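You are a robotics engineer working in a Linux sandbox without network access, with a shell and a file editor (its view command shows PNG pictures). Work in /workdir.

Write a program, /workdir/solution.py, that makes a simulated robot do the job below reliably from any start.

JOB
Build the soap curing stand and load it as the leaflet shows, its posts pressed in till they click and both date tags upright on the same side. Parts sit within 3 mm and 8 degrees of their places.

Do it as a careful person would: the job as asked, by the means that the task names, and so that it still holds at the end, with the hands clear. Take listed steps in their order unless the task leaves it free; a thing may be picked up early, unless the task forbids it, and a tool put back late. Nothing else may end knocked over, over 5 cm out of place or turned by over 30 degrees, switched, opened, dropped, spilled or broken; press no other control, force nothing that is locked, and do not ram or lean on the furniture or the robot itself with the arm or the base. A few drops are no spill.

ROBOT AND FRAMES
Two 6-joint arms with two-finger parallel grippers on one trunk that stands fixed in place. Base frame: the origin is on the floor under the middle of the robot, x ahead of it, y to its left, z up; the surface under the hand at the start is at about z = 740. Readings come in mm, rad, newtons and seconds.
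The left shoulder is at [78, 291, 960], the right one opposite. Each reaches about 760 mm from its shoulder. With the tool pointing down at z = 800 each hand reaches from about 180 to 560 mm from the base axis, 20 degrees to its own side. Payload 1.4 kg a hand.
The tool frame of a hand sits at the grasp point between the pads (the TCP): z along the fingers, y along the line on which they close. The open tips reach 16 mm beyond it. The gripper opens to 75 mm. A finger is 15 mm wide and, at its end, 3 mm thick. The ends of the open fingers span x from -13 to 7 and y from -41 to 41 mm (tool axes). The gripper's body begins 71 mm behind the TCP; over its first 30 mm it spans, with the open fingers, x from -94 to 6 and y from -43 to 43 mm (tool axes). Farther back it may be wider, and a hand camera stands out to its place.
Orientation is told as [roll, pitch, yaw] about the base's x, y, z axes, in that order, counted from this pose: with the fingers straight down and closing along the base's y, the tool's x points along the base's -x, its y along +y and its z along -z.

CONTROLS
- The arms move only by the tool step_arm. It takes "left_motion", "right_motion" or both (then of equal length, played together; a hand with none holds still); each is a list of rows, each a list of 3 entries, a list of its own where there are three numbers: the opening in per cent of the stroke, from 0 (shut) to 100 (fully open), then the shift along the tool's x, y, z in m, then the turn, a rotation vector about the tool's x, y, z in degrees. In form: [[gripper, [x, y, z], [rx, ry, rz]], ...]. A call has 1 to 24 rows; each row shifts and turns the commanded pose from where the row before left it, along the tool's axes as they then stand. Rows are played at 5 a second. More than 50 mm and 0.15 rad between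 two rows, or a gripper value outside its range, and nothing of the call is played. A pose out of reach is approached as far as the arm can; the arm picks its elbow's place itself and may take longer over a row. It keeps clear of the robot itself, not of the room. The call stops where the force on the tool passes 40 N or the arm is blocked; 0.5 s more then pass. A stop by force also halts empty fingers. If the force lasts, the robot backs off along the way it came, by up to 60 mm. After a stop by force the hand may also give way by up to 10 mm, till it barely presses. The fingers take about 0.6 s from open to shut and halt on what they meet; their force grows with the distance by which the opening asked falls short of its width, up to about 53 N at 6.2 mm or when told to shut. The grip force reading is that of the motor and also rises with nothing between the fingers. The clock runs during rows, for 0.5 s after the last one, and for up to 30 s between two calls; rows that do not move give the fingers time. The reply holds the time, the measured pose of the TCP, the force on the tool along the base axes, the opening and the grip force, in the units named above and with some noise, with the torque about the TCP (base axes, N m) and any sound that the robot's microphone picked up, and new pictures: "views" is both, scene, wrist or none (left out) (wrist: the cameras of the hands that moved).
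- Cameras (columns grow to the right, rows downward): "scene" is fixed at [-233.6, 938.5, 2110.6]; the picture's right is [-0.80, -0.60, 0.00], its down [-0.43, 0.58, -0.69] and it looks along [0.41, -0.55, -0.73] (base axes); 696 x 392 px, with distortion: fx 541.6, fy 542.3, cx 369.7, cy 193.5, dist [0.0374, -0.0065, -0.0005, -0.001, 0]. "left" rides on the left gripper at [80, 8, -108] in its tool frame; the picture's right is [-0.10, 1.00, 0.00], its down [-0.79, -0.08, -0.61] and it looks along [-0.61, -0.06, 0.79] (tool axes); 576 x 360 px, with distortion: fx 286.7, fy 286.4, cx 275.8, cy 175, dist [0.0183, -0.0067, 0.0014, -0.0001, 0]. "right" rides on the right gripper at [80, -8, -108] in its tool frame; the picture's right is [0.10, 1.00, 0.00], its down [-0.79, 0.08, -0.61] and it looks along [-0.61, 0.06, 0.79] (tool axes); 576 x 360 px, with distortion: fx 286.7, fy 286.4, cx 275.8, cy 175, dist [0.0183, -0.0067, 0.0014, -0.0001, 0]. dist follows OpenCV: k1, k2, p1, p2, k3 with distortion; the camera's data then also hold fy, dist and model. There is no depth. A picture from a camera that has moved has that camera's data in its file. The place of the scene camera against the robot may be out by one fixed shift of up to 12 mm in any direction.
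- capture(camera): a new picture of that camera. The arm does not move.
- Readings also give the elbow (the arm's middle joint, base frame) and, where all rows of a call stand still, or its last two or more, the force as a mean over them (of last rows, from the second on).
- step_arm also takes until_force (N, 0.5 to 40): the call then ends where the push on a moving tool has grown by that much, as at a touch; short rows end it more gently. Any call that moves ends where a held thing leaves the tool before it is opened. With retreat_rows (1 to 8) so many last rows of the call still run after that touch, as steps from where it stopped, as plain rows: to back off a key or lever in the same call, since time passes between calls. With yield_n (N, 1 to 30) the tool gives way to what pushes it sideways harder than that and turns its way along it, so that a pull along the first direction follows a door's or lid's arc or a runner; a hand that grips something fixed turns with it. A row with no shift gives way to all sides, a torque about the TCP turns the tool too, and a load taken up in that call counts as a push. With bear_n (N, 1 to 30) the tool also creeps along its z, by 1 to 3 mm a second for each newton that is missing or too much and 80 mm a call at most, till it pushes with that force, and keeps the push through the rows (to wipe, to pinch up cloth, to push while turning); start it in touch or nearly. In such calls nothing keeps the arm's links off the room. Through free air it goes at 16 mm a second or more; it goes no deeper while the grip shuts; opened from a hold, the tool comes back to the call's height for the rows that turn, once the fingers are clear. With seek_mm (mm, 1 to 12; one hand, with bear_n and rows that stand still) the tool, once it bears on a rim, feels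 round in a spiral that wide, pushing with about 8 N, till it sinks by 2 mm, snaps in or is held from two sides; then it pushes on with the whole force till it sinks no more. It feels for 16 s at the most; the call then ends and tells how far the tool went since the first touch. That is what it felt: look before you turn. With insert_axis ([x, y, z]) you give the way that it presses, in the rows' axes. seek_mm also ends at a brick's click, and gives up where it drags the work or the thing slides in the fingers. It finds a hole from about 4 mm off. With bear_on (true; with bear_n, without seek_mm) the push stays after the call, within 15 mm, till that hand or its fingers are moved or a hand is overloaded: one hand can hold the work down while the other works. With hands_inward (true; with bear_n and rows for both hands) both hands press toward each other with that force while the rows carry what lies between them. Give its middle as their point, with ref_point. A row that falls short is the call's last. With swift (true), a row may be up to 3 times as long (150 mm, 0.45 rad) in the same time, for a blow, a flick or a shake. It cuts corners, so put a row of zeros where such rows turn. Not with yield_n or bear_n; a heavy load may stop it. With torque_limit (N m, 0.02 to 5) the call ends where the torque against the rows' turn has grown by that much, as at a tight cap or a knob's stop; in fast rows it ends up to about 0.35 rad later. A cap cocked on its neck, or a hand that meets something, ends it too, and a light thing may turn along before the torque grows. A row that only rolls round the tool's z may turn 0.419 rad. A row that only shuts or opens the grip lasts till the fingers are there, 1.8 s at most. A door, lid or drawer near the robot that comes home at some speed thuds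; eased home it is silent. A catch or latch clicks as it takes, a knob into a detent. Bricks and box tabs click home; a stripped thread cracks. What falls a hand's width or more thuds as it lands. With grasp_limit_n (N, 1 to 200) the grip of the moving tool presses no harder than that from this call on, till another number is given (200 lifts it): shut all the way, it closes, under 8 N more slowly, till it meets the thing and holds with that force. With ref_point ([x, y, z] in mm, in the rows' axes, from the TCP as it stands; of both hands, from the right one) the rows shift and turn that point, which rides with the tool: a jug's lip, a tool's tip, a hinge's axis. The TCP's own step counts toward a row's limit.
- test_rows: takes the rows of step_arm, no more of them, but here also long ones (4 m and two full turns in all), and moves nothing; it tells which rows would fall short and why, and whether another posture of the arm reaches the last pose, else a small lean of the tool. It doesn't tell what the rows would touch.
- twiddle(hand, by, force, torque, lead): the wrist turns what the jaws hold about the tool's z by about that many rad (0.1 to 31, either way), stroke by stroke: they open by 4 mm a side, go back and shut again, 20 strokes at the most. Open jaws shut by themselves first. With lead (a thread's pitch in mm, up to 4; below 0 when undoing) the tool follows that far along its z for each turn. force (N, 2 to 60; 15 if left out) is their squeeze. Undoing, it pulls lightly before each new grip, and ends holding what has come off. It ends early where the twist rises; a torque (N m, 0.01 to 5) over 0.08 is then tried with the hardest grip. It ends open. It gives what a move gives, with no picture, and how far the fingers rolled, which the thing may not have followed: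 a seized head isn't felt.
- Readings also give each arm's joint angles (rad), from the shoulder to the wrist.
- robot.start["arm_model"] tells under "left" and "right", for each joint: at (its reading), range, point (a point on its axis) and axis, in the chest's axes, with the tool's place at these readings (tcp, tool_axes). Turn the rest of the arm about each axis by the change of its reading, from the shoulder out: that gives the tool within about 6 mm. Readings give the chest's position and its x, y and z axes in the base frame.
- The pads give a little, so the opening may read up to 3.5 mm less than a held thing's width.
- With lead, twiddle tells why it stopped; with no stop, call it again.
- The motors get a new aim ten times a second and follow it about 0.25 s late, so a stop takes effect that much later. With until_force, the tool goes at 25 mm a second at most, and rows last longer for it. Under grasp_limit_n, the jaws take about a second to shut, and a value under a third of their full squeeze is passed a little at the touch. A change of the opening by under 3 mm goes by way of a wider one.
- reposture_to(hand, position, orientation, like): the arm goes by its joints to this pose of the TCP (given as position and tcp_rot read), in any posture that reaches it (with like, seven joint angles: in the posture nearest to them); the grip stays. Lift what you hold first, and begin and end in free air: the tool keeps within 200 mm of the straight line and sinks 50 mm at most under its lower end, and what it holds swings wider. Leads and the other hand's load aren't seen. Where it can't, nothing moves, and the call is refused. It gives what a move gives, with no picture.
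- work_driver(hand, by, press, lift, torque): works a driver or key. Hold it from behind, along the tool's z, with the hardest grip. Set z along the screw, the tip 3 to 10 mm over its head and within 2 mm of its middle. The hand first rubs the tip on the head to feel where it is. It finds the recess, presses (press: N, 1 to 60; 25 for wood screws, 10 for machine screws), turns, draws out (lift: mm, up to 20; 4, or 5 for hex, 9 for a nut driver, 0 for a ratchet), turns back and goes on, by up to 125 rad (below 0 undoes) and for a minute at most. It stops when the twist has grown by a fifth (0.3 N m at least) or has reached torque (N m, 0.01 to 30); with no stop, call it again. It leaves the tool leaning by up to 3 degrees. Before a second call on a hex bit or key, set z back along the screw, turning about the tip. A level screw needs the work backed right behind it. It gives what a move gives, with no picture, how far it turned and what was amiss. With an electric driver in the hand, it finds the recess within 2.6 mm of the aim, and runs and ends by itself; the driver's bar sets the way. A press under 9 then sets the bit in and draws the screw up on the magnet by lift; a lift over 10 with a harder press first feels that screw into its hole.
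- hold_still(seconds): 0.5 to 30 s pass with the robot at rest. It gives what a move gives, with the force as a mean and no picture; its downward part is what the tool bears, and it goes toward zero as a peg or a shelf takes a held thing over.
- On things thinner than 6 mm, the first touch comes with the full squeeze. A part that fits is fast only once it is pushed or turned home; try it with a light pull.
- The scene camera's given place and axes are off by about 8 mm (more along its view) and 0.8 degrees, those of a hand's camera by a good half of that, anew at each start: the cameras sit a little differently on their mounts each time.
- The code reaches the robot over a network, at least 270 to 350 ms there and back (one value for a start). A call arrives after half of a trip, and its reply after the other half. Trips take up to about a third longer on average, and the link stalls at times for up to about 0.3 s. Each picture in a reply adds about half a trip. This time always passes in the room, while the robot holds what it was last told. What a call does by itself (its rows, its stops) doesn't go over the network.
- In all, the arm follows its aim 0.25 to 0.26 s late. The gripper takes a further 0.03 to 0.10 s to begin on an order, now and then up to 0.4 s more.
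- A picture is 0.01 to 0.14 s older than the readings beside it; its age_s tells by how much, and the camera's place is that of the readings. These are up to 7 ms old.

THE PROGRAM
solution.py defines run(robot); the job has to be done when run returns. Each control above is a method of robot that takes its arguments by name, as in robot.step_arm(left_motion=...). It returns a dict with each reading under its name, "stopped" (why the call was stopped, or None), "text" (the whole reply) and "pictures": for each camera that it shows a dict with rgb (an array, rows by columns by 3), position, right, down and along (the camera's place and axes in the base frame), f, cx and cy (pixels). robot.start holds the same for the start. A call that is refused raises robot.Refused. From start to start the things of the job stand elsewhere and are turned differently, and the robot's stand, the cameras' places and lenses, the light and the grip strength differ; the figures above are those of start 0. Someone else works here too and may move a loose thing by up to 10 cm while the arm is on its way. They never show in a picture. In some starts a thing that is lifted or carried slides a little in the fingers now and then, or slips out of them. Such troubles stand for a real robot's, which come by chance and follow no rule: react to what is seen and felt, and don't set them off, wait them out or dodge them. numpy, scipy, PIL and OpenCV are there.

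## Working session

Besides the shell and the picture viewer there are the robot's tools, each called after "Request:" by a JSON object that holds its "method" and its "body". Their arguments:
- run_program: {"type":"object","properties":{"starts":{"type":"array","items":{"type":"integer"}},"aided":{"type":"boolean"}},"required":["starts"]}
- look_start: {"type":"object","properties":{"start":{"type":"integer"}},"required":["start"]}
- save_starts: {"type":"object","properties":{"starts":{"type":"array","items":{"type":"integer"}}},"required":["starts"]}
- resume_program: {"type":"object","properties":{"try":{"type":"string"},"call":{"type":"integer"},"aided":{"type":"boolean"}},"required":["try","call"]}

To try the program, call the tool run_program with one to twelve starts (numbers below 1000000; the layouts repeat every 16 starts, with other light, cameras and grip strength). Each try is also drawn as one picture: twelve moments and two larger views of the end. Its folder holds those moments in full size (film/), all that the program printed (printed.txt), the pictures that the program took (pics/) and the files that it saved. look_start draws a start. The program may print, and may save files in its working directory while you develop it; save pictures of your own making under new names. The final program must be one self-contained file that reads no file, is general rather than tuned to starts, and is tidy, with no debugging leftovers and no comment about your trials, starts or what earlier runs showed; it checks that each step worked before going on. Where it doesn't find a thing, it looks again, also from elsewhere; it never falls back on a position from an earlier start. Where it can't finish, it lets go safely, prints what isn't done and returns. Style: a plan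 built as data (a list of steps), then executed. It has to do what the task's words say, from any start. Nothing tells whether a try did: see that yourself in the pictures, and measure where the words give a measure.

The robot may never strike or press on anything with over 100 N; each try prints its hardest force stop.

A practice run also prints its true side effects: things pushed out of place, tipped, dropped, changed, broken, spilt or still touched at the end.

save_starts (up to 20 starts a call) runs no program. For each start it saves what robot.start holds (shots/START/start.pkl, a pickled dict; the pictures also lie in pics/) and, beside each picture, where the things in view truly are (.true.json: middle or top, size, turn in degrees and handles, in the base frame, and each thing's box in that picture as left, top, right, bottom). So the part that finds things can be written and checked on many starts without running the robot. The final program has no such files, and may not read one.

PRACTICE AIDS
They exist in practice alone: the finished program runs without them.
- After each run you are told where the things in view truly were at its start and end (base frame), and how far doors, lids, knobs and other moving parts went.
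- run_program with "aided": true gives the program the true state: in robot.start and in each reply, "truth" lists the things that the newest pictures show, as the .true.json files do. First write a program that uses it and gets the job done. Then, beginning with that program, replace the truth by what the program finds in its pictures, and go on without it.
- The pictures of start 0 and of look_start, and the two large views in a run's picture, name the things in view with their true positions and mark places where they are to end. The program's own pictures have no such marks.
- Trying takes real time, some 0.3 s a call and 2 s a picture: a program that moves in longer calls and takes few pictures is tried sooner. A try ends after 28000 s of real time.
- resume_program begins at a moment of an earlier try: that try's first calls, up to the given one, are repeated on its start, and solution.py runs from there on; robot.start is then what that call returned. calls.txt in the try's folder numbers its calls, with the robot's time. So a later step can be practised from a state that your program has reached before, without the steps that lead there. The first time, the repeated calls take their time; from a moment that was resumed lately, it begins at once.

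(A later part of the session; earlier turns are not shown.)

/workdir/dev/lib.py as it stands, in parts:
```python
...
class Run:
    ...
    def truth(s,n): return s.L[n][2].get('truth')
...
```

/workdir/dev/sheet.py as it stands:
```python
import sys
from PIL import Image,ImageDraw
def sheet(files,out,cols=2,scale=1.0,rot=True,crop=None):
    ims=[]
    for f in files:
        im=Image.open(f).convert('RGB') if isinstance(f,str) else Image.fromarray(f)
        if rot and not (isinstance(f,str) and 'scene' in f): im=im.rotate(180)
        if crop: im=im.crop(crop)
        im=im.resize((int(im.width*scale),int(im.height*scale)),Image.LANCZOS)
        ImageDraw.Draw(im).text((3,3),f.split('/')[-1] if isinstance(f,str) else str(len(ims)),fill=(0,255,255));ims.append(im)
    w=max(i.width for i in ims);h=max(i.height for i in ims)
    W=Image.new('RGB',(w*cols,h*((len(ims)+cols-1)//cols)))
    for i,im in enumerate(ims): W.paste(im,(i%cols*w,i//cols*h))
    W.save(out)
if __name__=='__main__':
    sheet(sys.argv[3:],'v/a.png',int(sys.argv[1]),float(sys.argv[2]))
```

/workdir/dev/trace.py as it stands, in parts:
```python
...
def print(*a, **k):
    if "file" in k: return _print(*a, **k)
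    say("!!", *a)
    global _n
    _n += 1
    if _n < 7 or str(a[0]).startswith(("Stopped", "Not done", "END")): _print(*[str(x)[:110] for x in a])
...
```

```bash
cd /workdir; cat dev/spy.py dev/trace.py dev/lib.py dev/ed.py dev/show.py; ls runs; df -h . | tail -1
```

```text
import pickle, time, os, traceback
np.set_printoptions(precision=1, suppress=True, linewidth=200)
cv2.setNumThreads(1)
LOG = open("log.txt", "w") if os.path.basename(os.path.dirname(os.getcwd())) == "runs" else None


def say(*a):
    print(*a, file=LOG, flush=True)


def packed(r):
    r = dict(r); r["pictures"] = {h: {**p, "rgb": cv2.imencode(".png", np.asarray(p["rgb"], np.uint8))[1]} for h, p in r.get("pictures", {}).items()}
    return r


class Spy:
    def __init__(s, robot):
        s.r = robot; s.start = robot.start; s.Refused = robot.Refused; s.n = 0; s.t0 = time.time(); s.truth = None
        s.f = open("log.pkl", "wb"); pickle.dump(packed(s.start), s.f)

    def __getattr__(s, name):
        def call(**k):
            r = getattr(s.r, name)(**k); s.n += 1; pickle.dump((name, k, packed(r)), s.f); s.f.flush()
            if r.get("truth"): s.truth = r["truth"]
            if name != "capture":
                h = "left" if "left_motion" in k else "right"
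                say("   #%d t%.0f/%.0f/%.0f %s n%d" % (s.n, r["time_s"], time.time() - s.t0, time.process_time(), h[0], len(k.get(h + "_motion", []))),
                    " ".join("%s=%s" % (a[:5], b) for a, b in k.items() if "motion" not in a),
                    np.array(r[h + "_position"]), "F", np.array(r[h + "_contact_force"]), "w", r[h + "_gripper_width"], r[h + "_finger_force"], (r["stopped"] or "")[:110], r.get("heard") or "")
            else: say("   #%d picture %s" % (s.n, k["camera"]))
            return r
        return call


_run = run
_print = print
def print(*a, **k):
    if "file" in k: return _print(*a, **k)
    say("!!", *a)
    global _n
    _n += 1
    if _n < 7 or str(a[0]).startswith(("Stopped", "Not done", "END")): _print(*[str(x)[:110] for x in a])
_n = 0
STATE = open("state.pkl", "wb") if LOG else None
D = np.array([1, 1, 1, 57.3, 57.3, 57.3])
def lean_of(M): return int(np.degrees(np.arctan2(-M[2, 0], -M[2, 2])))
def snap(tag):
    sc = JOB.scene
    pickle.dump((SPY.n, tag, [a.error for a in sc.arms], [(t.kind, t.colour, t.pose, t.seat and tuple(t.seat)) for t in sc.things],
                 [(a.name, a.hold) for a in sc.arms if a.load], sc.table and dict(sc.table.__dict__)), STATE); STATE.flush()
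def wrap(cls, name, before=None, after=None):
    old = getattr(cls, name)
    def new(self, *a, **k):
        keep = before(self, *a, **k) if before else None
        r = old(self, *a, **k)
        if after: after(self, keep, r, *a, **k)
        return r
    setattr(cls, name, new)
def _init(self, keep, r, *a):
    global JOB
    JOB = self
wrap(Job, "__init__", None, _init)
def _move(s):
    m = s.move; snap("move")
    say("MOVE", m.thing.name, m.thing.position, m.arm.name, "w%d lean %d>%d askew %s cost %.1f" % (m.grasp.width, lean_of(m.thing.pose @ m.grasp.pose), lean_of(m.target @ m.grasp.pose), m.askew, m.cost), "SEAT" if m.seat else "STAGE", m.target[:3, 3])
wrap(Handling, "carry_out", _move)
wrap(Scene, "survey", None, lambda s, k, r: (snap("survey"), say("SURVEY", [(t.name, t.position.round().tolist()) for t in s.things], "lost", [t.name for t in s.lost])))
wrap(Scene, "confirm", lambda s, p, t: (snap("confirm " + t.name), t.pose)[1], lambda s, k, r, p, t: say("  confirm", t.name, step_between(k, t.pose) * D, "share %.2f n%d" % (share(r), r.samples)))
wrap(Scene, "sight_tray", lambda s, p, t, st: (snap("tray"), t.pose)[1], lambda s, k, r, p, t, st: say("  tray", None if r is None else step_between(k, r) * D, "MOVED" if t.pose is not k else ""))
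wrap(Handling, "sight_load", lambda s, p: (snap("load"), p.tool @ s.arm.hold)[1], lambda s, k, r, p: say("  load", step_between(k, r.pose) * D, "share %.2f n%d" % (share(r), r.samples), "rel", step_between(s.target, s.thing.pose) * D))
wrap(Handling, "sink", None, lambda s, k, r, h: say("  sunk to %.0f" % h, step_between(s.target, s.arm.pose @ s.arm.hold) * D))
wrap(Handling, "push_home", None, lambda s, k, r: say("  HOME" if r else "  PECK", s.thing.name, "%.1f" % s.height(), s.arm.heard))
wrap(Scene, "mislay", lambda s, t: (snap("mislay"), say("  MISLAY", t.name, t.position)))
wrap(Scene, "take_stock", lambda s, p: (snap("stock"), {t: t.pose for t in s.things + s.lost})[1], lambda s, k, r, p: say("  STOCK", [(t.name[:6], "S" if t.seat else "L" if t in s.lost else round(float(apart(k[t], t.pose)[0]))) for t in r]))
wrap(Scene, "pick_out", lambda s, *a, **kw: (snap("search"), list(s.lost))[1], lambda s, k, r, *a, **kw: say("  FOUND", [(t.name, t.position.round().tolist(), t.pose[2, :3].round(2).tolist(), bool(t.seat)) for t in k if t not in s.lost], "lost", [t.name for t in s.lost]))
_refit = refit
def run(robot):
    global SPY
    SPY = Spy(robot)
    try: _run(SPY)
    except Exception: say(traceback.format_exc()); _print(traceback.format_exc()[-250:])
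    snap("end"); print("END calls %d cpu %.0f troubles %d seated %d" % (SPY.n, time.process_time(), _n, sum(bool(t.seat) for t in JOB.scene.things)))
import sys,pickle,glob,time,os;sys.path.insert(0,'/workdir/dev')
exec(compile(''.join(open(f).read() for f in sorted(glob.glob('/workdir/src/*.py'))),'/workdir/v/built.py','exec'))
open('/workdir/v/built.py','w').write(''.join(open(f).read() for f in sorted(glob.glob('/workdir/src/*.py'))))
np.set_printoptions(precision=2,suppress=True,linewidth=190)
from sheet import sheet
def arms_of(st):
    class R: start=st
    return {h:Arm(R,h,k) for h,k in (('left',1),('right',-1))}
def overlay(p,things,k=2,im=None,others=()):
    if im is None: im=cv2.resize(p.rgb,None,fx=k,fy=k,interpolation=cv2.INTER_CUBIC)
    for t in things:
        pts=visible_edges(p,t,t.pose,others)[0]
        for u in p.project(pts): cv2.circle(im,tuple(int(v) for v in np.round((u+.5)*k-.5)),1 if k>2 else 0,(0,255,255),-1)
    return im
def handline(p,im,k=2):
    m=cv2.resize(p.hand,None,fx=k,fy=k);cs,_=cv2.findContours(m,cv2.RETR_LIST,cv2.CHAIN_APPROX_NONE);cv2.drawContours(im,cs,-1,(255,0,255),1);return im
def unpack(r):
    r['pictures']={h:{**p,'rgb':cv2.imdecode(p['rgb'],1)} for h,p in r['pictures'].items()};return r
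def readlog(d):
    f=open(d+'/log.pkl','rb');st=unpack(pickle.load(f));L=[]
    while True:
        try: n,k,r=pickle.load(f)
        except Exception: return st,L
        L.append((n,k,unpack(r)))
def survey_of(s):
    d='/workdir/runs/007_start%d'%s;st,L=readlog(d);A=arms_of(st);E,T=pickle.load(open(d+'/cal.pkl','rb'))
    A['right'].error,A['left'].error=E;P=[]
    for n,k,r in L:
        if n=='capture': P.append(Picture(r['pictures'][k['camera']],A[k['camera']]))
        else:
            for a in A.values(): a.note(r)
    return A,P,[Thing('base','brown',T[0]),Thing('deck','wood',T[1])],st
sys.path.insert(0,'/workdir')
def truth_things(s):
    from tr import things
    os.chdir('/workdir');out=[]
    for t in things(s%16):
        n=t['name'].split()
        if n[-1]=='soap':
            M=level(t['centre'],t['yaw']-90)
            if t['tilt']==90: M=M@turn(X,90)
            x=Thing('soap',n[1],M);x.tilt=t['tilt'];out.append(x)
        if n[-1]=='tag': x=Thing('tag',n[0],level(t['centre'],0));x.tilt=0;out.append(x)
    b=[x for x in out if x.colour=='orange'][0].position+(188,260,0)
    for y in (229,281,333,385): x=Thing('post','wood',level((b[0]-188,b[1]+y,802),0));x.tilt=0;out.append(x)
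    return out,b
def detail(p,t,pose=None,others=(),k=5,size=300):
    pose=t.pose if pose is None else pose
    pts,nr,kd=visible_edges(p,t,pose,others);c=p.project(pose[:3,3]);o=c-size/2/k
    im=cv2.warpAffine(p.rgb,np.array([[k,0,-o[0]*k],[0,k,-o[1]*k]],float),(size,size),flags=cv2.INTER_CUBIC)
    if len(pts):
        ac=unit((nr@p.pose[:3,:3])[:,:2]);px=p.project(pts);off,cl=match_edges(p,t,px,ac,kd,2)
        for u,a,f,w in zip(px,ac,off,cl):
            g=w*np.exp(-.5*(f/.6)**2);cv2.circle(im,tuple(np.round((u-o)*k).astype(int).tolist()),1,(0,255,255) if g>.5 else (255,0,0) if w<.5 else (255,255,0),-1)
    return im
class Run:
    def __init__(s,d):
        s.d=d='/workdir/runs/'+d;f=open(d+'/log.pkl','rb');s.st=unpack(pickle.load(f));s.L=[None];s.S=[]
        while True:
            try: s.L.append(pickle.load(f))
            except Exception: break
        f=open(d+'/state.pkl','rb')
        while True:
            try: s.S.append(pickle.load(f))
            except Exception: break
        s.A=arms_of(s.st);s.A['right'].error,s.A['left'].error=s.S[-1][2]
    def pic(s,n):
        k=s.L[n][1];a=s.A[k['camera']]
        for m in range(n-1,0,-1):
            if s.L[m][0]=='step_arm': a.note(s.L[m][2]);break
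        p=s.L[n][2]['pictures'][k['camera']];return Picture({**p,'rgb':cv2.imdecode(p['rgb'],1)},a)
    def snap(s,n,tag=''):
        c=[x for x in s.S if x[0]<=n and x[1].startswith(tag)];x=[y for y in c if y[0]==c[-1][0]][0]
        T=[]
        for k,c,M,seat in x[3]: T.append(Thing(k,c,M));T[-1].seat=seat and Seat(*seat)
        tab=Table.__new__(Table);tab.__dict__.update(x[5] or {});return T,dict(x[4]),tab
    def truth(s,n): return s.L[n][2].get('truth')
def grid(ims,cols,name='v/a.png'):
    h=max(i.shape[0] for i in ims);w=max(i.shape[1] for i in ims);ims=[np.pad(i,((0,h-i.shape[0]),(0,w-i.shape[1]),(0,0))) for i in ims]
    ims+=[ims[0]*0]*(-len(ims)%cols);cv2.imwrite('/workdir/'+name,np.vstack([np.hstack(ims[k:k+cols]) for k in range(0,len(ims),cols)])[...,::-1])
def label(im,t): cv2.putText(im,str(t),(4,16),0,.55,(255,255,0),2);return im
def sub(p,*pairs):
    p='/workdir/'+p;s=open(p).read()
    for a,b in zip(pairs[::2],pairs[1::2]):
        assert s.count(a)==1,(p,a,s.count(a));s=s.replace(a,b)
    open(p,'w').write(s)
def between(p,a,b,new):
    p='/workdir/'+p;s=open(p).read();i=s.index(a);j=s.index(b,i) if b else len(s);open(p,'w').write(s[:i]+new+s[j:])
from lib import *
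R=Run(sys.argv[1]);ims=[];k=float(os.environ.get('K',1))
for n in map(int,sys.argv[2:]):
    p=R.pic(n);T=R.snap(n)[0];im=cv2.resize(p.rgb,None,fx=k,fy=k,interpolation=cv2.INTER_CUBIC)
    for t in T:
        if norm(t.position-p.pose[:3,3])<480: overlay(p,[t],k,im,[x for x in T if x is not t])
    ims.append(label(im,n))
grid(ims,int(os.environ.get('C',3 if k==1 else 2)))
002_start3
003_start0
004_start7
005_start0
005_start11
005_start14
005_start7
006_start7
007_start12
007_start13
007_start14
007_start15
007_start2
007_start3
007_start5
007_start6
007_start8
007_start9
008_start0
008_start10
008_start7
009_start0
009_start1
009_start11
009_start3
009_start5
009_start7
010_start0
011_start0
012_start5
013_start5
014_start1
014_start12
014_start15
014_start2
014_start5
014_start9
015_start5
016_start0
016_start11
016_start6
016_start7
/dev/vda        252G  2.1G   80G   3% /
```

```bash
cd /workdir/runs; for d in 014_start1 014_start12 014_start15 014_start2 014_start5 014_start9; do echo $d; grep "^   #.* t" $d/log.txt | tail -1 | cut -c1-60; grep -c picture $d/log.txt; tail -1 $d/log.txt | cut -c1-150; done; nproc; free -g | head -2; grep -n -B6 -A3 "MISLAY base" 014_start5/log.txt | cut -c1-190 | head -70
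```

```text
014_start1
   #252 t494/814/58 r n16  [ 254.7 -443.3 1017.1] F [ 1.3 -0
89
!! END calls 252 cpu 58 troubles 16 seated 6
014_start12
   #310 t605/977/71 r n13  [ 251.9 -441.8 1018.9] F [-1.5  0
98
!! END calls 310 cpu 71 troubles 16 seated 5
014_start15
   #346 t758/1188/118 r n17  [ 250.4 -443.7 1018.3] F [ 1.4 
121
!! END calls 346 cpu 118 troubles 21 seated 5
014_start2
   #589 t1216/2122/130 r n12  [ 249.5 -441.  1021.6] F [ 0.1
163
!! END calls 589 cpu 130 troubles 12 seated 9
014_start5
   #403 t844/1428/94 r n18  [ 249.8 -444.3 1017.7] F [ 1.5  
123
!! END calls 403 cpu 94 troubles 9 seated 3
014_start9
   #577 t1151/2006/143 r n12  [ 251.5 -439.7 1018.8] F [ 1.6
176
!! END calls 577 cpu 143 troubles 22 seated 9
2
               total        used        free      shared  buff/cache   available
Mem:               3           0           3           0           0           3
364-   #248 t490/788/40 r n1 grasp=25 [ 540.3 -178.9  802.1] F [-3.9 -0.8  1.3] w 69.8 22.4  
365-   #249 t492/792/40 r n4  [ 538.8 -179.9  824.7] F [-3.5  0.2 -0.3] w 69.8 22.5  
366-   #250 t498/802/40 r n24  [ 501.5 -167.   892.4] F [-1.6  0.  -0.7] w 69.8 22.2  
367-   #251 t502/808/40 r n15  [ 538.2 -167.1  835. ] F [ 1.1 -0.2  0.2] w 69.8 22.4  
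368-   #252 picture right
369-  load [ 0.4  2.8 -0.3  2.  -0.  -0. ] share 0.70 n78 rel [ 1.5  2.4 28.5  1.9 -0.3  0.2]
370:  MISLAY base [ 535.4 -122.5  746. ]
371-!! Trying again: the base is not where it was
372-   #253 t508/820/40 r n20  [ 451.1 -116.3  932.7] F [ 2.6  1.7 -0.4] w 69.8 22.5  
373-   #254 picture right
--
506-  tray [-13.7   5.    1.3   0.5   0.4  -0.7] 
507-   #334 t671/1101/62 r n5  [ 531.9 -203.3  841.2] F [ 0.4 -0.8 -2.5] w 21.1 21.7  
508-  sunk to 26 [ 9.4  1.5 25.3 -0.7  6.4  1.1]
509-   #335 t673/1103/62 r n6  [ 518.4 -204.8  834.4] F [ 4.5  0.8 -1. ] w 21.1 22.2  
510-   #336 picture right
511-  load [-0.1  0.1 -0.3  0.  -0.4 -0. ] share 0.52 n78 rel [-1.2  0.1 22.9  0.3  0.4 -0.1]
512:  MISLAY base [ 552.7 -126.2  746. ]
513-!! Trying again: the base is not where it was
514-   #337 t678/1112/62 r n13  [476.7 -96.5 938. ] F [1.5 1.  0.6] w 21.1 21.8  
515-   #338 picture right
--
523-  STOCK [('deck', 2), ('clay s', 1), ('clay s', 1), ('clay s', 'L'), ('charco', 'L'), ('charco', 'L'), ('blue t', 5)]
524-  FOUND [('base', [537.0, -122.0, 746.0], [0.0, 0.0, 1.0], False), ('clay soap', [558.0, -276.0, 768.0], [-0.14, 0.63, 0.77], False), ('charcoal soap', [559.0, 5.0, 781.0], [-0.84, 0.19,
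525-MOVE charcoal soap [ 534.8 -233.2  883. ] right w21 lean 34>30 askew 0 cost 0.1 SEAT [536.8 -85.6 789. ]
526-   #343 t698/1151/70 r n20  [532.1 -90.7 854.8] F [-3.1 -0.9 17.6] w 21.2 22.6  
527-   #344 picture right
528-  load [-4.4 -0.  -1.2 -0.   7.3 -0.2] share 0.53 n78 rel [ 9.2  5.1 45.8  1.2  3.2 -0.1]
529:  MISLAY base [ 537.  -121.7  746. ]
530-!! Trying again: the base is not where it was
531-   #345 t702/1159/71 r n8  [452.1 -97.9 921.7] F [-1.1 -0.9 -1.5] w 21.1 22.0  
532-   #346 picture right
--
581-  tray [-0.4 -1.7 -2.4  0.   0.4 -0.4] 
582-   #378 t786/1313/85 r n7  [550.2 -90.7 816.8] F [-5.2  0.1 25.9] w 21.9 27.4  
583-   #379 t788/1319/85 r n3  [551.5 -91.2 811.4] F [-6.6 -0.1 28.4] w 21.9 26.8  
584-  sunk to 7 [18.3  4.6 21.1  0.5 -4.1 -0.3]
585-   #380 picture right
586-  load [  9.5  -0.    7.7  -0.3 -13.1  -0. ] share 0.25 n78 rel [18.6  4.4 21.4  0.6 -4.1 -0.2]
587:  MISLAY base [ 536.1 -121.   746. ]
588-!! Trying again: the base is not where it was
589-   #381 t794/1334/86 r n18  [ 450.  -100.7  916. ] F [-1.1 -1.1 -1.8] w 21.9 26.7  
590-   #382 picture right
```

```bash
cd /workdir/dev; K=1.3 C=2 timeout 200 python show.py 014_start5 252 336 344 380
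```

```text
(no output)
```

View /workdir/v/a.png

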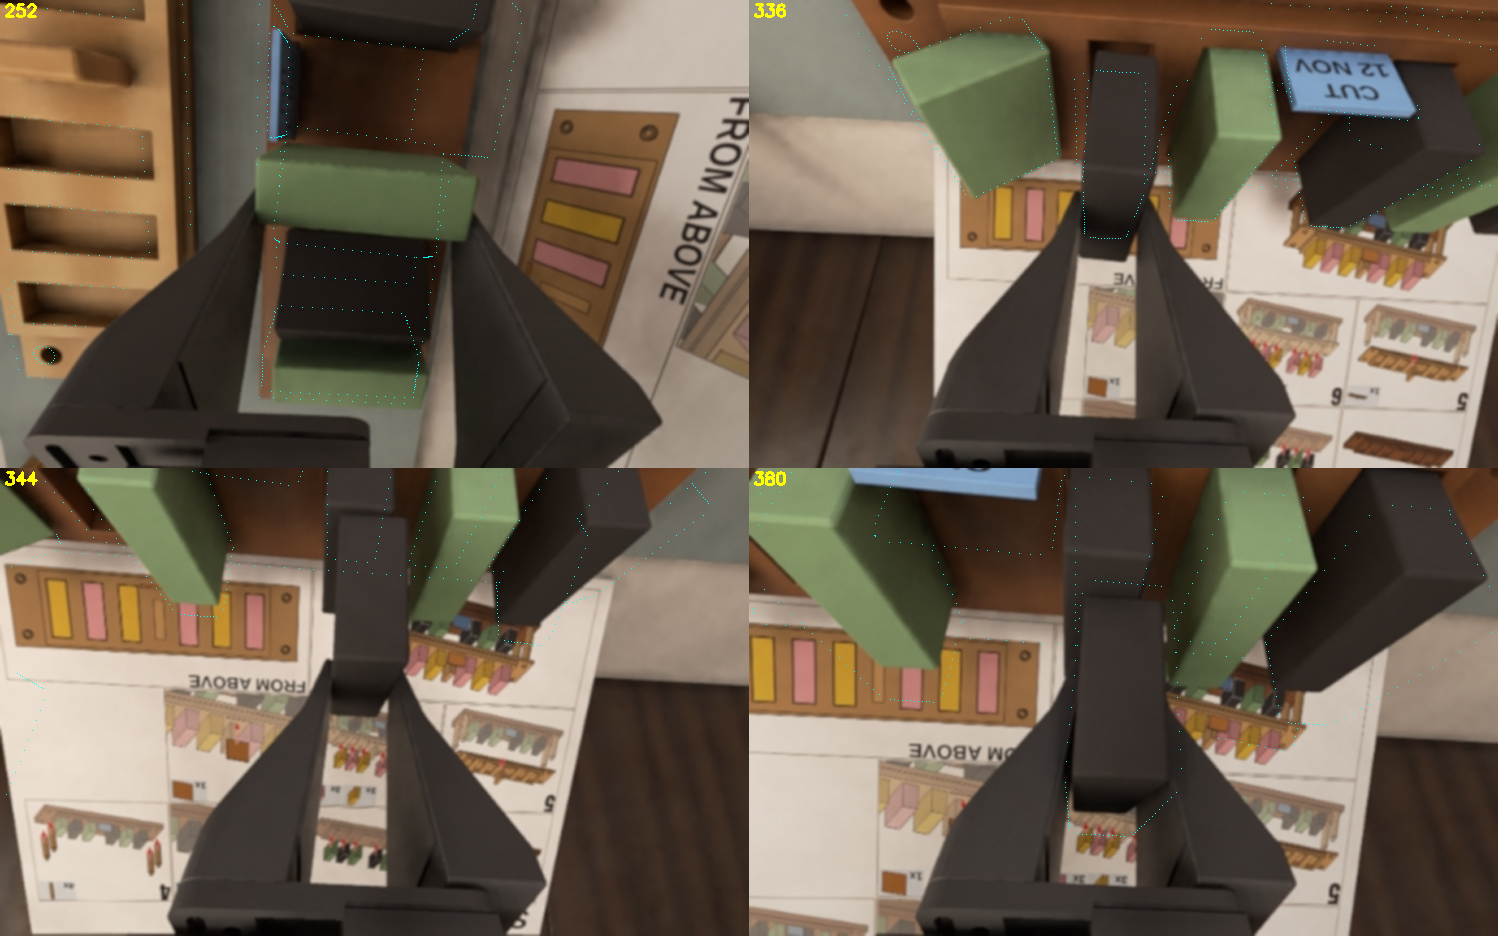

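```bash
cd /workdir/dev; cat t16.py; cat > q1.py <<'E'
from lib import *
R=Run('014_start5')
for t in R.truth(252): print(t)
E
timeout 100 python q1.py | cut -c1-330; ls -la ../runs/*/log.pkl | awk '{print $5,$9}'; grep -n "MISLAY\|STOCK\|FOUND\|Trying\|MOVE \|HOME\|PECK" ../runs/014_start5/log.txt | cut -c1-200 | head -60
```

```text
from lib import *
R=Run(sys.argv[1]);c=np.array(list(map(float,sys.argv[3:6])))
for n in range(1,len(R.L)):
    if R.L[n][0]=='capture':
        for t in R.truth(n) or []:
            if sys.argv[2] in t['name'] and norm(np.array(t['centre'])-c)<22: print(n,{k:v for k,v in t.items() if k not in('name',)})
{'name': 'curing stand base', 'centre': [536.0, -122.0, 761.0], 'size': [356.0, 100.0, 30.0], 'yaw': -90.0, 'tilt': 0, 'foot_top_z': [746.0, 776.0]}
{'name': 'upper deck', 'centre': [396.0, -122.0, 775.0], 'size': [356.0, 100.0, 58.0], 'yaw': -90.0, 'tilt': 0, 'foot_top_z': [746.0, 804.0]}
{'name': 'fresh charcoal soap', 'centre': [537.0, -86.0, 789.0], 'size': [22.0, 70.0, 50.0], 'yaw': 88.0, 'tilt': 0, 'foot_top_z': [764.0, 814.0]}
{'name': 'fresh clay soap', 'centre': [533.0, -155.0, 816.0], 'size': [22.0, 70.0, 50.0], 'yaw': 90.0, 'tilt': 3, 'foot_top_z': [790.0, 843.0]}
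{'name': 'fresh charcoal soap', 'centre': [536.0, -211.0, 788.0], 'size': [22.0, 70.0, 50.0], 'yaw': -90.0, 'tilt': 48, 'foot_top_z': [763.0, 813.0]}
{'name': 'fresh clay soap', 'centre': [537.0, -44.0, 789.0], 'size': [22.0, 70.0, 50.0], 'yaw': 91.0, 'tilt': 0, 'foot_top_z': [764.0, 814.0]}
{'name': 'fresh charcoal soap', 'centre': [536.0, -1.0, 789.0], 'size': [22.0, 70.0, 50.0], 'yaw': -90.0, 'tilt': 0, 'foot_top_z': [764.0, 814.0]}
{'name': 'fresh clay soap', 'centre': [536.0, -246.0, 790.0], 'size': [22.0, 70.0, 50.0], 'yaw': -90.0, 'tilt': 6, 'foot_top_z': [764.0, 816.0]}
{'name': 'fresh rose soap', 'centre': [493.0, 233.0, 771.0], 'size': [22.0, 70.0, 50.0], 'yaw': 72.0, 'tilt': 0, 'foot_top_z': [746.0, 796.0]}
{'name': 'fresh honey soap', 'centre': [300.0, -526.0, 765.0], 'size': [22.0, 70.0, 50.0], 'yaw': 174.0, 'tilt': 0, 'foot_top_z': [740.0, 790.0]}
{'name': 'fresh rose soap', 'centre': [434.0, 394.0, 765.0], 'size': [22.0, 70.0, 50.0], 'yaw': 86.0, 'tilt': 0, 'foot_top_z': [740.0, 790.0]}
{'name': 'fresh honey soap', 'centre': [563.0, -441.0, 771.0], 'size': [22.0, 70.0, 50.0], 'yaw': 97.0, 'tilt': 0, 'foot_top_z': [746.0, 796.0]}
{'name': 'fresh rose soap', 'centre': [630.0, 329.0, 751.0], 'size': [22.0, 70.0, 50.0], 'yaw': 5.0, 'tilt': 90, 'foot_top_z': [740.0, 762.0]}
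{'name': 'fresh honey soap', 'centre': [553.0, -524.0, 771.0], 'size': [22.0, 70.0, 50.0], 'yaw': 62.0, 'tilt': 0, 'foot_top_z': [746.0, 796.0]}
{'name': 'blue date tag', 'centre': [499.0, -123.0, 784.0], 'size': [40.0, 3.0, 40.0], 'yaw': -90.0, 'tilt': 6, 'foot_top_z': [764.0, 804.0]}
{'name': 'orange date tag', 'centre': [348.0, -382.0, 766.0], 'size': [40.0, 3.0, 40.0], 'yaw': -90.0, 'tilt': 0, 'foot_top_z': [746.0, 786.0]}
23743479 ../runs/003_start0/log.pkl
21026043 ../runs/004_start7/log.pkl
7157199 ../runs/007_start12/log.pkl
6993353 ../runs/007_start13/log.pkl
7586814 ../runs/007_start14/log.pkl
7260372 ../runs/007_start15/log.pkl
7085954 ../runs/007_start2/log.pkl
6730052 ../runs/007_start3/log.pkl
6386209 ../runs/007_start5/log.pkl
7229479 ../runs/007_start6/log.pkl
6699102 ../runs/007_start8/log.pkl
6883818 ../runs/007_start9/log.pkl
25559633 ../runs/008_start0/log.pkl
16623219 ../runs/008_start10/log.pkl
7813502 ../runs/008_start7/log.pkl
33321899 ../runs/009_start0/log.pkl
13897787 ../runs/009_start1/log.pkl
16996209 ../runs/009_start3/log.pkl
34075063 ../runs/009_start5/log.pkl
31188689 ../runs/009_start7/log.pkl
548026 ../runs/012_start5/log.pkl
3418313 ../runs/013_start5/log.pkl
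27203393 ../runs/014_start1/log.pkl
29140990 ../runs/014_start12/log.pkl
33317473 ../runs/014_start15/log.pkl
35819480 ../runs/014_start5/log.pkl
6817186 ../runs/015_start5/log.pkl
23158209 ../runs/016_start0/log.pkl
21732331 ../runs/016_start11/log.pkl
22772216 ../runs/016_start6/log.pkl
22443978 ../runs/016_start7/log.pkl
41:  FOUND [('honey soap', [564.0, -443.0, 770.0], [-0.01, 0.0, 1.0], False), ('honey soap', [554.0, -526.0, 771.0], [0.01, -0.01, 1.0], False), ('honey soap', [300.0, -529.0, 764.0], [0.01, -0.01, 1.
43:MOVE charcoal soap [ 436.4 -358.   770. ] right w22 lean 14>15 askew 0 cost 0.6 SEAT [ 535.6 -201.   789. ]
68:  HOME charcoal soap 0.0 
74:MOVE clay soap [ 463.4 -534.1  771. ] right w22 lean 14>15 askew 0 cost 0.3 SEAT [ 535.7 -243.5  789. ]
96:  HOME clay soap -0.4 
102:MOVE charcoal soap [ 418.4 -450.   770.4] right w22 lean 22>22 askew 0 cost 0.4 SEAT [535.3 -86.4 789. ]
125:  HOME charcoal soap -0.1 
131:MOVE clay soap [472.8 301.1 771.1] left w22 lean 37>37 askew 0 cost 1.4 SEAT [535.2 -43.9 789. ]
155:  HOME clay soap -0.1 
161:MOVE charcoal soap [414.1 174.2 770.5] left w22 lean 22>22 askew 0 cost 1.2 SEAT [535.1  -1.4 789. ]
184:  HOME charcoal soap 0.3 
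190:MOVE clay soap [531.8 165.5 773. ] left w22 lean 15>15 askew 0 cost 4.1 STAGE [415.4 104.5 771. ]
211:MOVE clay soap [416.9 103.8 772.7] right w22 lean 24>22 askew 0 cost 0.8 SEAT [ 535.5 -158.5  789. ]
234:  HOME clay soap -0.3 
244:  STOCK [('base', 0), ('deck', 2), ('clay s', 'S'), ('clay s', 'S'), ('clay s', 'S'), ('charco', 'S'), ('charco', 'S'), ('charco', 'S')]
245:MOVE blue tag [ 348.  -474.7  765.8] right w40 lean 18>18 askew 0 cost 2.2 SEAT [ 499.3 -122.5  784. ]
265:  PECK blue tag 12.0 
280:  HOME blue tag 0.3 
290:  MISLAY clay soap [ 535.5 -158.5  789. ]
291:  STOCK [('base', 0), ('deck', 1), ('clay s', 'L'), ('clay s', 'S'), ('clay s', 'S'), ('charco', 'S'), ('charco', 'S'), ('charco', 'S'), ('blue t', 'S')]
298:  STOCK [('base', 0), ('deck', 1), ('clay s', 'S'), ('clay s', 'S'), ('charco', 'S'), ('charco', 'S'), ('charco', 'S'), ('blue t', 'S'), ('clay s', 'L')]
299:  FOUND [('clay soap', [560.0, -183.0, 770.0], [-0.77, -0.02, 0.64], False)] lost []
300:MOVE clay soap [ 559.7 -183.2  769.6] right w22 lean 27>-22 askew -20 cost 9.7 STAGE [ 445.4 -405.5  771. ]
310:  MISLAY clay soap [ 563.3 -179.8  770. ]
311:!! Trying again: the clay soap was not gripped well
318:  MISLAY charcoal soap [ 535.6 -201.   789. ]
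319:  STOCK [('base', 0), ('deck', 1), ('clay s', 'S'), ('clay s', 'S'), ('charco', 'S'), ('charco', 'L'), ('charco', 'S'), ('blue t', 'S'), ('clay s', 'L')]
320:  FOUND [('clay soap', [536.0, -168.0, 788.0], [-0.01, 0.94, 0.35], False)] lost ['charcoal soap']
327:  STOCK [('base', 0), ('deck', 1), ('clay s', 'S'), ('clay s', 'S'), ('charco', 'S'), ('charco', 'S'), ('blue t', 'S'), ('clay s', 1), ('charco', 'L')]
328:  FOUND [('charcoal soap', [585.0, -109.0, 768.0], [0.02, 0.7, 0.71], False)] lost []
329:MOVE clay soap [ 534.9 -168.5  787.5] right w70 lean 46>-22 askew 0 cost 2.9 SEAT [ 535.5 -158.5  789. ]
345:!! Trying again: the fingers met something at the clay soap
346:MOVE clay soap [ 527.1 -185.8  786.5] right w70 lean 46>-22 askew 0 cost 3.3 SEAT [ 535.5 -158.5  789. ]
350:MOVE clay soap [ 538.4 -193.6  785.6] right w70 lean 37>-29 askew 0 cost 5.0 SEAT [ 535.5 -158.5  789. ]
354:MOVE clay soap [ 543.2 -167.1  787.8] right w70 lean 44>-22 askew 0 cost 2.8 SEAT [ 535.5 -158.5  789. ]
370:  MISLAY base [ 535.4 -122.5  746. ]
371:!! Trying again: the base is not where it was
378:  MISLAY charcoal soap [ 585.3 -108.6  767.5]
379:  STOCK [('deck', 2), ('charco', 'L'), ('base', 'L')]
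380:  FOUND [('base', [535.0, -122.0, 746.0], [0.0, 0.0, 1.0], False)] lost ['charcoal soap']
387:  STOCK [('deck', 1), ('clay s', 'S'), ('clay s', 'S'), ('charco', 'S'), ('charco', 'S'), ('blue t', 'S'), ('base', 0), ('charco', 'L')]
388:  FOUND [('charcoal soap', [536.0, -210.0, 788.0], [0.0, 0.74, 0.67], False)] lost []
389:MOVE clay soap [478.1 -55.2 892.6] right w69 lean 34>-20 askew 0 cost 1.7 SEAT [ 535.5 -157.7  789. ]
405:  HOME clay soap 1.1 
411:MOVE charcoal soap [ 535.8 -210.   788. ] right w70 lean 17>-29 askew 0 cost 3.6 SEAT [ 541.9 -201.3  789. ]
448:  HOME charcoal soap 0.6 
459:  MISLAY clay soap [ 552.6 -247.3  789. ]
460:  MISLAY clay soap [552.8 -47.6 789. ]
461:  MISLAY charcoal soap [552.9  -5.1 789. ]
462:  MISLAY blue tag [ 516.6 -126.2  784. ]
463:  MISLAY charcoal soap [ 552.6 -204.8  789. ]
464:  STOCK [('deck', 0), ('clay s', 'L'), ('clay s', 'L'), ('charco', 'L'), ('charco', 'S'), ('blue t', 'L'), ('clay s', 'S'), ('charco', 'L')]
471:  MISLAY charcoal soap [552.8 -90.2 789. ]
472:  MISLAY clay soap [ 552.7 -162.3  789. ]
473:  STOCK [('deck', 0), ('honey ', 0), ('charco', 'L'), ('clay s', 'L'), ('clay s', 'L'), ('clay s', 'L'), ('blue t', 'L'), ('charco', 'L')]
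474:  FOUND [('clay soap', [535.0, -253.0, 787.0], [-0.0, 0.84, 0.54], False), ('clay soap', [535.0, -157.0, 790.0], [0.0, -0.01, 1.0], False), ('charcoal soap', [536.0, -86.0, 789.0], [0.01, 0.0, 1.0
475:MOVE charcoal soap [ 534.4 -201.3  800. ] right w22 lean 24>22 askew 0 cost 0.8 SEAT [ 552.6 -204.8  789. ]
501:  PECK charcoal soap 4.0 
512:  MISLAY base [ 552.7 -126.2  746. ]
513:!! Trying again: the base is not where it was
```

```bash
cd /workdir; grep -n "MISLAY\|FOUND\|Trying\|MOVE \|PECK" runs/014_start15/log.txt | cut -c1-170 | sed -n 2,44p; grep -n -B8 -m2 "MISLAY charcoal" runs/014_start15/log.txt | cut -c1-150
```

```text
45:MOVE clay soap [424.9  61.  769.4] right w22 lean 15>15 askew 0 cost 0.6 SEAT [ 534.9 -259.4  789. ]
76:MOVE charcoal soap [ 436.4 -509.   771.9] right w22 lean 15>15 askew 0 cost 0.2 SEAT [ 535.1 -187.3  789. ]
105:MOVE clay soap [ 334.4 -673.7  765.8] right w22 lean 7>7 askew 0 cost 0.5 SEAT [ 534.7 -344.4  789. ]
108:!! Trying again: the arm was stopped on its way
109:MOVE clay soap [ 334.4 -673.7  765.8] right w22 lean 7>7 askew 0 cost 0.5 SEAT [ 534.7 -344.4  789. ]
117:!! Trying again: the clay soap slipped out of the fingers
118:  MISLAY clay soap [ 305.8 -609.8  942.4]
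127:  FOUND [('clay soap', [312.0, -702.0, 754.0], [0.02, 1.0, 0.0], False)] lost []
128:MOVE charcoal soap [558.9  40.  769.9] right w22 lean 45>45 askew 0 cost 1.5 SEAT [ 535.3 -102.2  789. ]
157:MOVE clay soap [592.7 204.8 769.3] left w22 lean 52>52 askew 10 cost 4.2 SEAT [ 535.2 -144.7  789. ]
182:  PECK clay soap 5.5 
188:!! Trying again: the clay soap has moved too far in the fingers
189:MOVE clay soap [ 534.5 -140.8  795.4] left w21 lean 50>43 askew 0 cost 0.7 STAGE [548.   16.7 771. ]
208:MOVE clay soap [550.2  13.  767.7] right w22 lean 36>37 askew 0 cost 1.5 SEAT [ 535.2 -144.7  789. ]
238:MOVE clay soap [ 311.8 -702.3  754.2] right w50 lean 38>37 askew 0 cost 8.9 STAGE [ 428.  -493.3  757. ]
258:MOVE clay soap [ 428.  -494.7  759.3] right w70 lean 52>-37 askew 0 cost 4.5 SEAT [ 534.7 -344.4  789. ]
272:!! Trying again: the clay soap slipped out of the fingers
273:  MISLAY clay soap [ 436.4 -500.   850.1]
282:  FOUND [('clay soap', [432.0, -496.0, 757.0], [-0.0, 1.0, -0.0], False)] lost []
283:MOVE clay soap [ 432.1 -496.   757.4] right w70 lean 52>-37 askew 0 cost 6.7 STAGE [ 428.  -493.3  771. ]
313:MOVE clay soap [ 429.7 -490.9  774.6] right w22 lean 14>15 askew 0 cost 0.2 SEAT [ 534.7 -344.4  789. ]
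340:MOVE charcoal soap [ 701.8 -621.6  764.5] right w0 lean 60>60 askew 0 cost -18.1 STAGE [ 675.7 -598.4  764.5]
343:  MISLAY charcoal soap [ 701.8 -621.6  764.5]
344:!! Trying again: the charcoal soap is not where it was
352:  FOUND [] lost []
353:MOVE charcoal soap [ 701.7 -620.3  765.3] right w0 lean 60>60 askew 0 cost -18.8 STAGE [ 675.5 -597.1  765.3]
356:  MISLAY charcoal soap [ 701.7 -620.3  765.3]
357:!! Trying again: the charcoal soap is not where it was
365:  FOUND [] lost []
366:MOVE charcoal soap [ 701.9 -619.7  765.5] right w0 lean 60>60 askew 0 cost -18.9 STAGE [ 675.6 -596.5  765.5]
369:  MISLAY charcoal soap [ 701.9 -619.7  765.5]
370:!! Trying again: the charcoal soap is not where it was
378:  FOUND [] lost []
379:MOVE charcoal soap [ 701.9 -620.3  765.7] right w0 lean 60>60 askew 0 cost -18.6 STAGE [ 675.7 -597.1  765.7]
382:  MISLAY charcoal soap [ 701.9 -620.3  765.7]
383:!! Trying again: the charcoal soap is not where it was
391:  FOUND [] lost []
392:MOVE charcoal soap [ 701.9 -620.2  765.9] right w0 lean 60>60 askew 0 cost -18.6 STAGE [ 675.7 -597.   765.9]
395:  MISLAY charcoal soap [ 701.9 -620.2  765.9]
396:!! Trying again: the charcoal soap is not where it was
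404:  FOUND [] lost []
405:MOVE charcoal soap [ 701.2 -621.   765.4] right w0 lean 60>60 askew 0 cost -18.9 STAGE [ 675.  -597.7  765.4]
408:  MISLAY charcoal soap [ 701.2 -621.   765.4]
335-   #228 t501/814/41 r n1 grasp=5 [ 534.8 -347.   803.6] F [-2.9  1.1  5. ] w 21.9 7.8  
336-   #229 t502/816/41 r n1  [ 534.9 -346.9  800.7] F [-3.5  0.9  0.4] w 30.0 0.1  
337-   #230 t504/818/41 r n5 grasp=25 [ 531.5 -347.3  833.1] F [ 0.4 -0.3 -1.4] w 30.0 0.1  
338-   #231 picture right
339-  tray [ 1.3 -0.3  0.9 -0.1 -0.4 -0.1] 
340-MOVE charcoal soap [ 701.8 -621.6  764.5] right w0 lean 60>60 askew 0 cost -18.1 STAGE [ 675.7 -598.4  764.5]
341-   #232 t515/834/46 r n19  [ 659.5 -603.8  873.4] F [ 0.7 -0.2  1.3] w 0.0 39.2  
342-   #233 picture right
343:  MISLAY charcoal soap [ 701.8 -621.6  764.5]
--
348-   #237 picture right
349-   #238 t524/847/46 r n5  [ 585.3 -570.   919.5] F [ 5.4 -3.1  0.8] w 0.0 38.6  
350-   #239 picture right
351-  STOCK [('charco', 2)]
352-  FOUND [] lost []
353-MOVE charcoal soap [ 701.7 -620.3  765.3] right w0 lean 60>60 askew 0 cost -18.8 STAGE [ 675.5 -597.1  765.3]
354-   #240 t533/863/52 r n8  [ 660.6 -604.   873.3] F [-4.6  3.2  0. ] w 0.0 38.2  
355-   #241 picture right
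356:  MISLAY charcoal soap [ 701.7 -620.3  765.3]
```

```bash
cd /workdir/dev; K=1.3 C=2 timeout 200 python show.py 014_start15 233 235 237 239; sed -n 105,118p ../runs/014_start15/log.txt | cut -c1-220;  sed -n 157,190p ../runs/014_start15/log.txt | cut -c1-160
```

```text
MOVE clay soap [ 334.4 -673.7  765.8] right w22 lean 7>7 askew 0 cost 0.5 SEAT [ 534.7 -344.4  789. ]
   #81 t182/283/25 r n19  [ 322.7 -685.8  854.8] F [ 1.6 -0.8  1.2] w 43.8 0.2 stopped in row 19 (right hand): the arm was blocked; the commanded pose is now the measured one 
   #82 t184/286/25 r n4  [ 374.2 -648.3  881.7] F [-2.7  4.2 -0.7] w 43.8 0.1  
!! Trying again: the arm was stopped on its way
MOVE clay soap [ 334.4 -673.7  765.8] right w22 lean 7>7 askew 0 cost 0.5 SEAT [ 534.7 -344.4  789. ]
   #83 t187/289/26 r n5  [ 321.2 -684.3  839.1] F [-1.2  1.4 -0.1] w 43.8 0.1  
   #84 picture right
  confirm clay soap [-0.5  0.4  1.6 -0.1 -0.1  0.3] share 0.87 n78
   #85 t190/295/26 r n12 until=18 [ 327.9 -685.8  783.3] F [ 0.  -0.1  1.4] w 43.8 0.0  
   #86 t193/297/26 r n1 grasp=25 [ 327.8 -685.9  782.8] F [ 0.2 -0.4  2.4] w 21.5 23.6  
   #87 t194/301/26 r n4  [ 328.1 -686.2  804.1] F [-1.  -0.1 -2.6] w 21.5 23.5  
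   #88 t197/306/26 r n23  [ 301.3 -622.5  958.1] F [ 1.  -0.2  1.3] w 0.0 44.2 stopped in row 9 (right hand): the held thing left the tool; the commanded pose is now the measured one 
!! Trying again: the clay soap slipped out of the fingers
  MISLAY clay soap [ 305.8 -609.8  942.4]
MOVE clay soap [592.7 204.8 769.3] left w22 lean 52>52 askew 10 cost 4.2 SEAT [ 535.2 -144.7  789. ]
   #114 t265/422/29 r n16  [ 249.1 -440.3 1019.9] F [ 0.8  1.1 -1.3] w 30.1 0.0  
   #115 t269/427/29 l n17  [584.8 240.7 833.9] F [-6.  -1.3  0.6] w 56.9 0.1  
   #116 picture left
  confirm clay soap [-2.6  3.4 -3.1 -0.2 -0.5 -0.5] share 0.80 n66
   #117 t273/434/29 l n12 until=18 [589.3 216.6 779.9] F [-4.4  0.3  0.5] w 56.9 0.0  
   #118 t277/438/29 l n1 grasp=25 [589.4 216.2 779.1] F [-4.3 -1.6  0.1] w 21.8 22.6  
   #119 t278/441/29 l n4  [587.7 216.4 801.6] F [ 0.  -0.4 -1.7] w 21.8 22.0  
   #120 t284/452/29 l n24  [ 509.4 -134.1  913.1] F [-5.1  5.9 -1.7] w 21.8 22.8  
   #121 t286/457/29 l n4  [ 522.1 -149.8  837. ] F [-4.8  6.1 -0.9] w 21.8 22.6  
   #122 picture left
  load [ 2.2  0.6  3.5 -0.4 -1.9  0.5] share 0.68 n78 rel [ 0.3 -0.2 32.  -0.3 -1.8  0.1]
  tray [-0.3  3.8 -4.8  0.5  0.3  0.6] 
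   #123 t289/465/29 l n5  [ 522.7 -146.6  818.5] F [-2.2  2.1  0.5] w 21.8 22.6  
   #124 t290/467/29 l n1  [ 523.  -146.8  817.2] F [-3.8  3.8 -1.2] w 21.8 22.5  
   #125 t291/470/29 l n1  [ 521.6 -146.2  815.1] F [ 1.6 -3.1 -0.6] w 21.8 22.5  
   #126 t293/473/29 l n3  [ 520.9 -146.5  808.5] F [ 0.9 -1.6 -0.5] w 21.8 22.3  
  sunk to 7 [-1.2  0.2  7.1  0.1  0.2 -0.1]
   #127 t294/476/29 l n2  [ 521.3 -146.9  803.7] F [-3.5  5.8  0. ] w 21.8 22.1  
  sunk to 2 [-0.8 -0.1  2.3  0.1  0.2 -0.1]
   #128 t295/480/29 l n2  [ 522.8 -147.   802.1] F [-6.1  5.7  2.8] w 21.8 22.5  
  sunk to -3 [ 0.7 -0.1  0.7 -0.  -0.2  0.2]
   #129 picture left
  load [ 0.5 -0.3  4.  -0.6 -7.6 -0.6] share 0.83 n47 rel [ 1.5 -0.6  5.3 -0.7 -7.9 -0.4]
  tray [-0.9  3.4 -5.7  0.6  0.5  0.6] 
  PECK clay soap 5.5 
   #130 t298/489/30 l n5  [ 521.8 -146.   808. ] F [ 0.1  0.9 -2.2] w 21.8 22.8  
  sunk to 16 [ 0.7  1.  11.3 -0.6 -7.4 -0.7]
   #131 picture left
  load [-0.1 -0.  -0.  -0.2  0.1 -0. ] share 0.81 n49 rel [ 1.1  0.5 11.6 -0.9 -7.5 -0.6]
  tray [-0.4  3.1 -3.3  0.4  0.4  0.6] 
!! Trying again: the clay soap has moved too far in the fingers
MOVE clay soap [ 534.5 -140.8  795.4] left w21 lean 50>43 askew 0 cost 0.7 STAGE [548.   16.7 771. ]
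   #132 t304/504/30 l n24  [549.1  25.8 826.2] F [-0.2  0.2  0.1] w 21.8 22.5  
```

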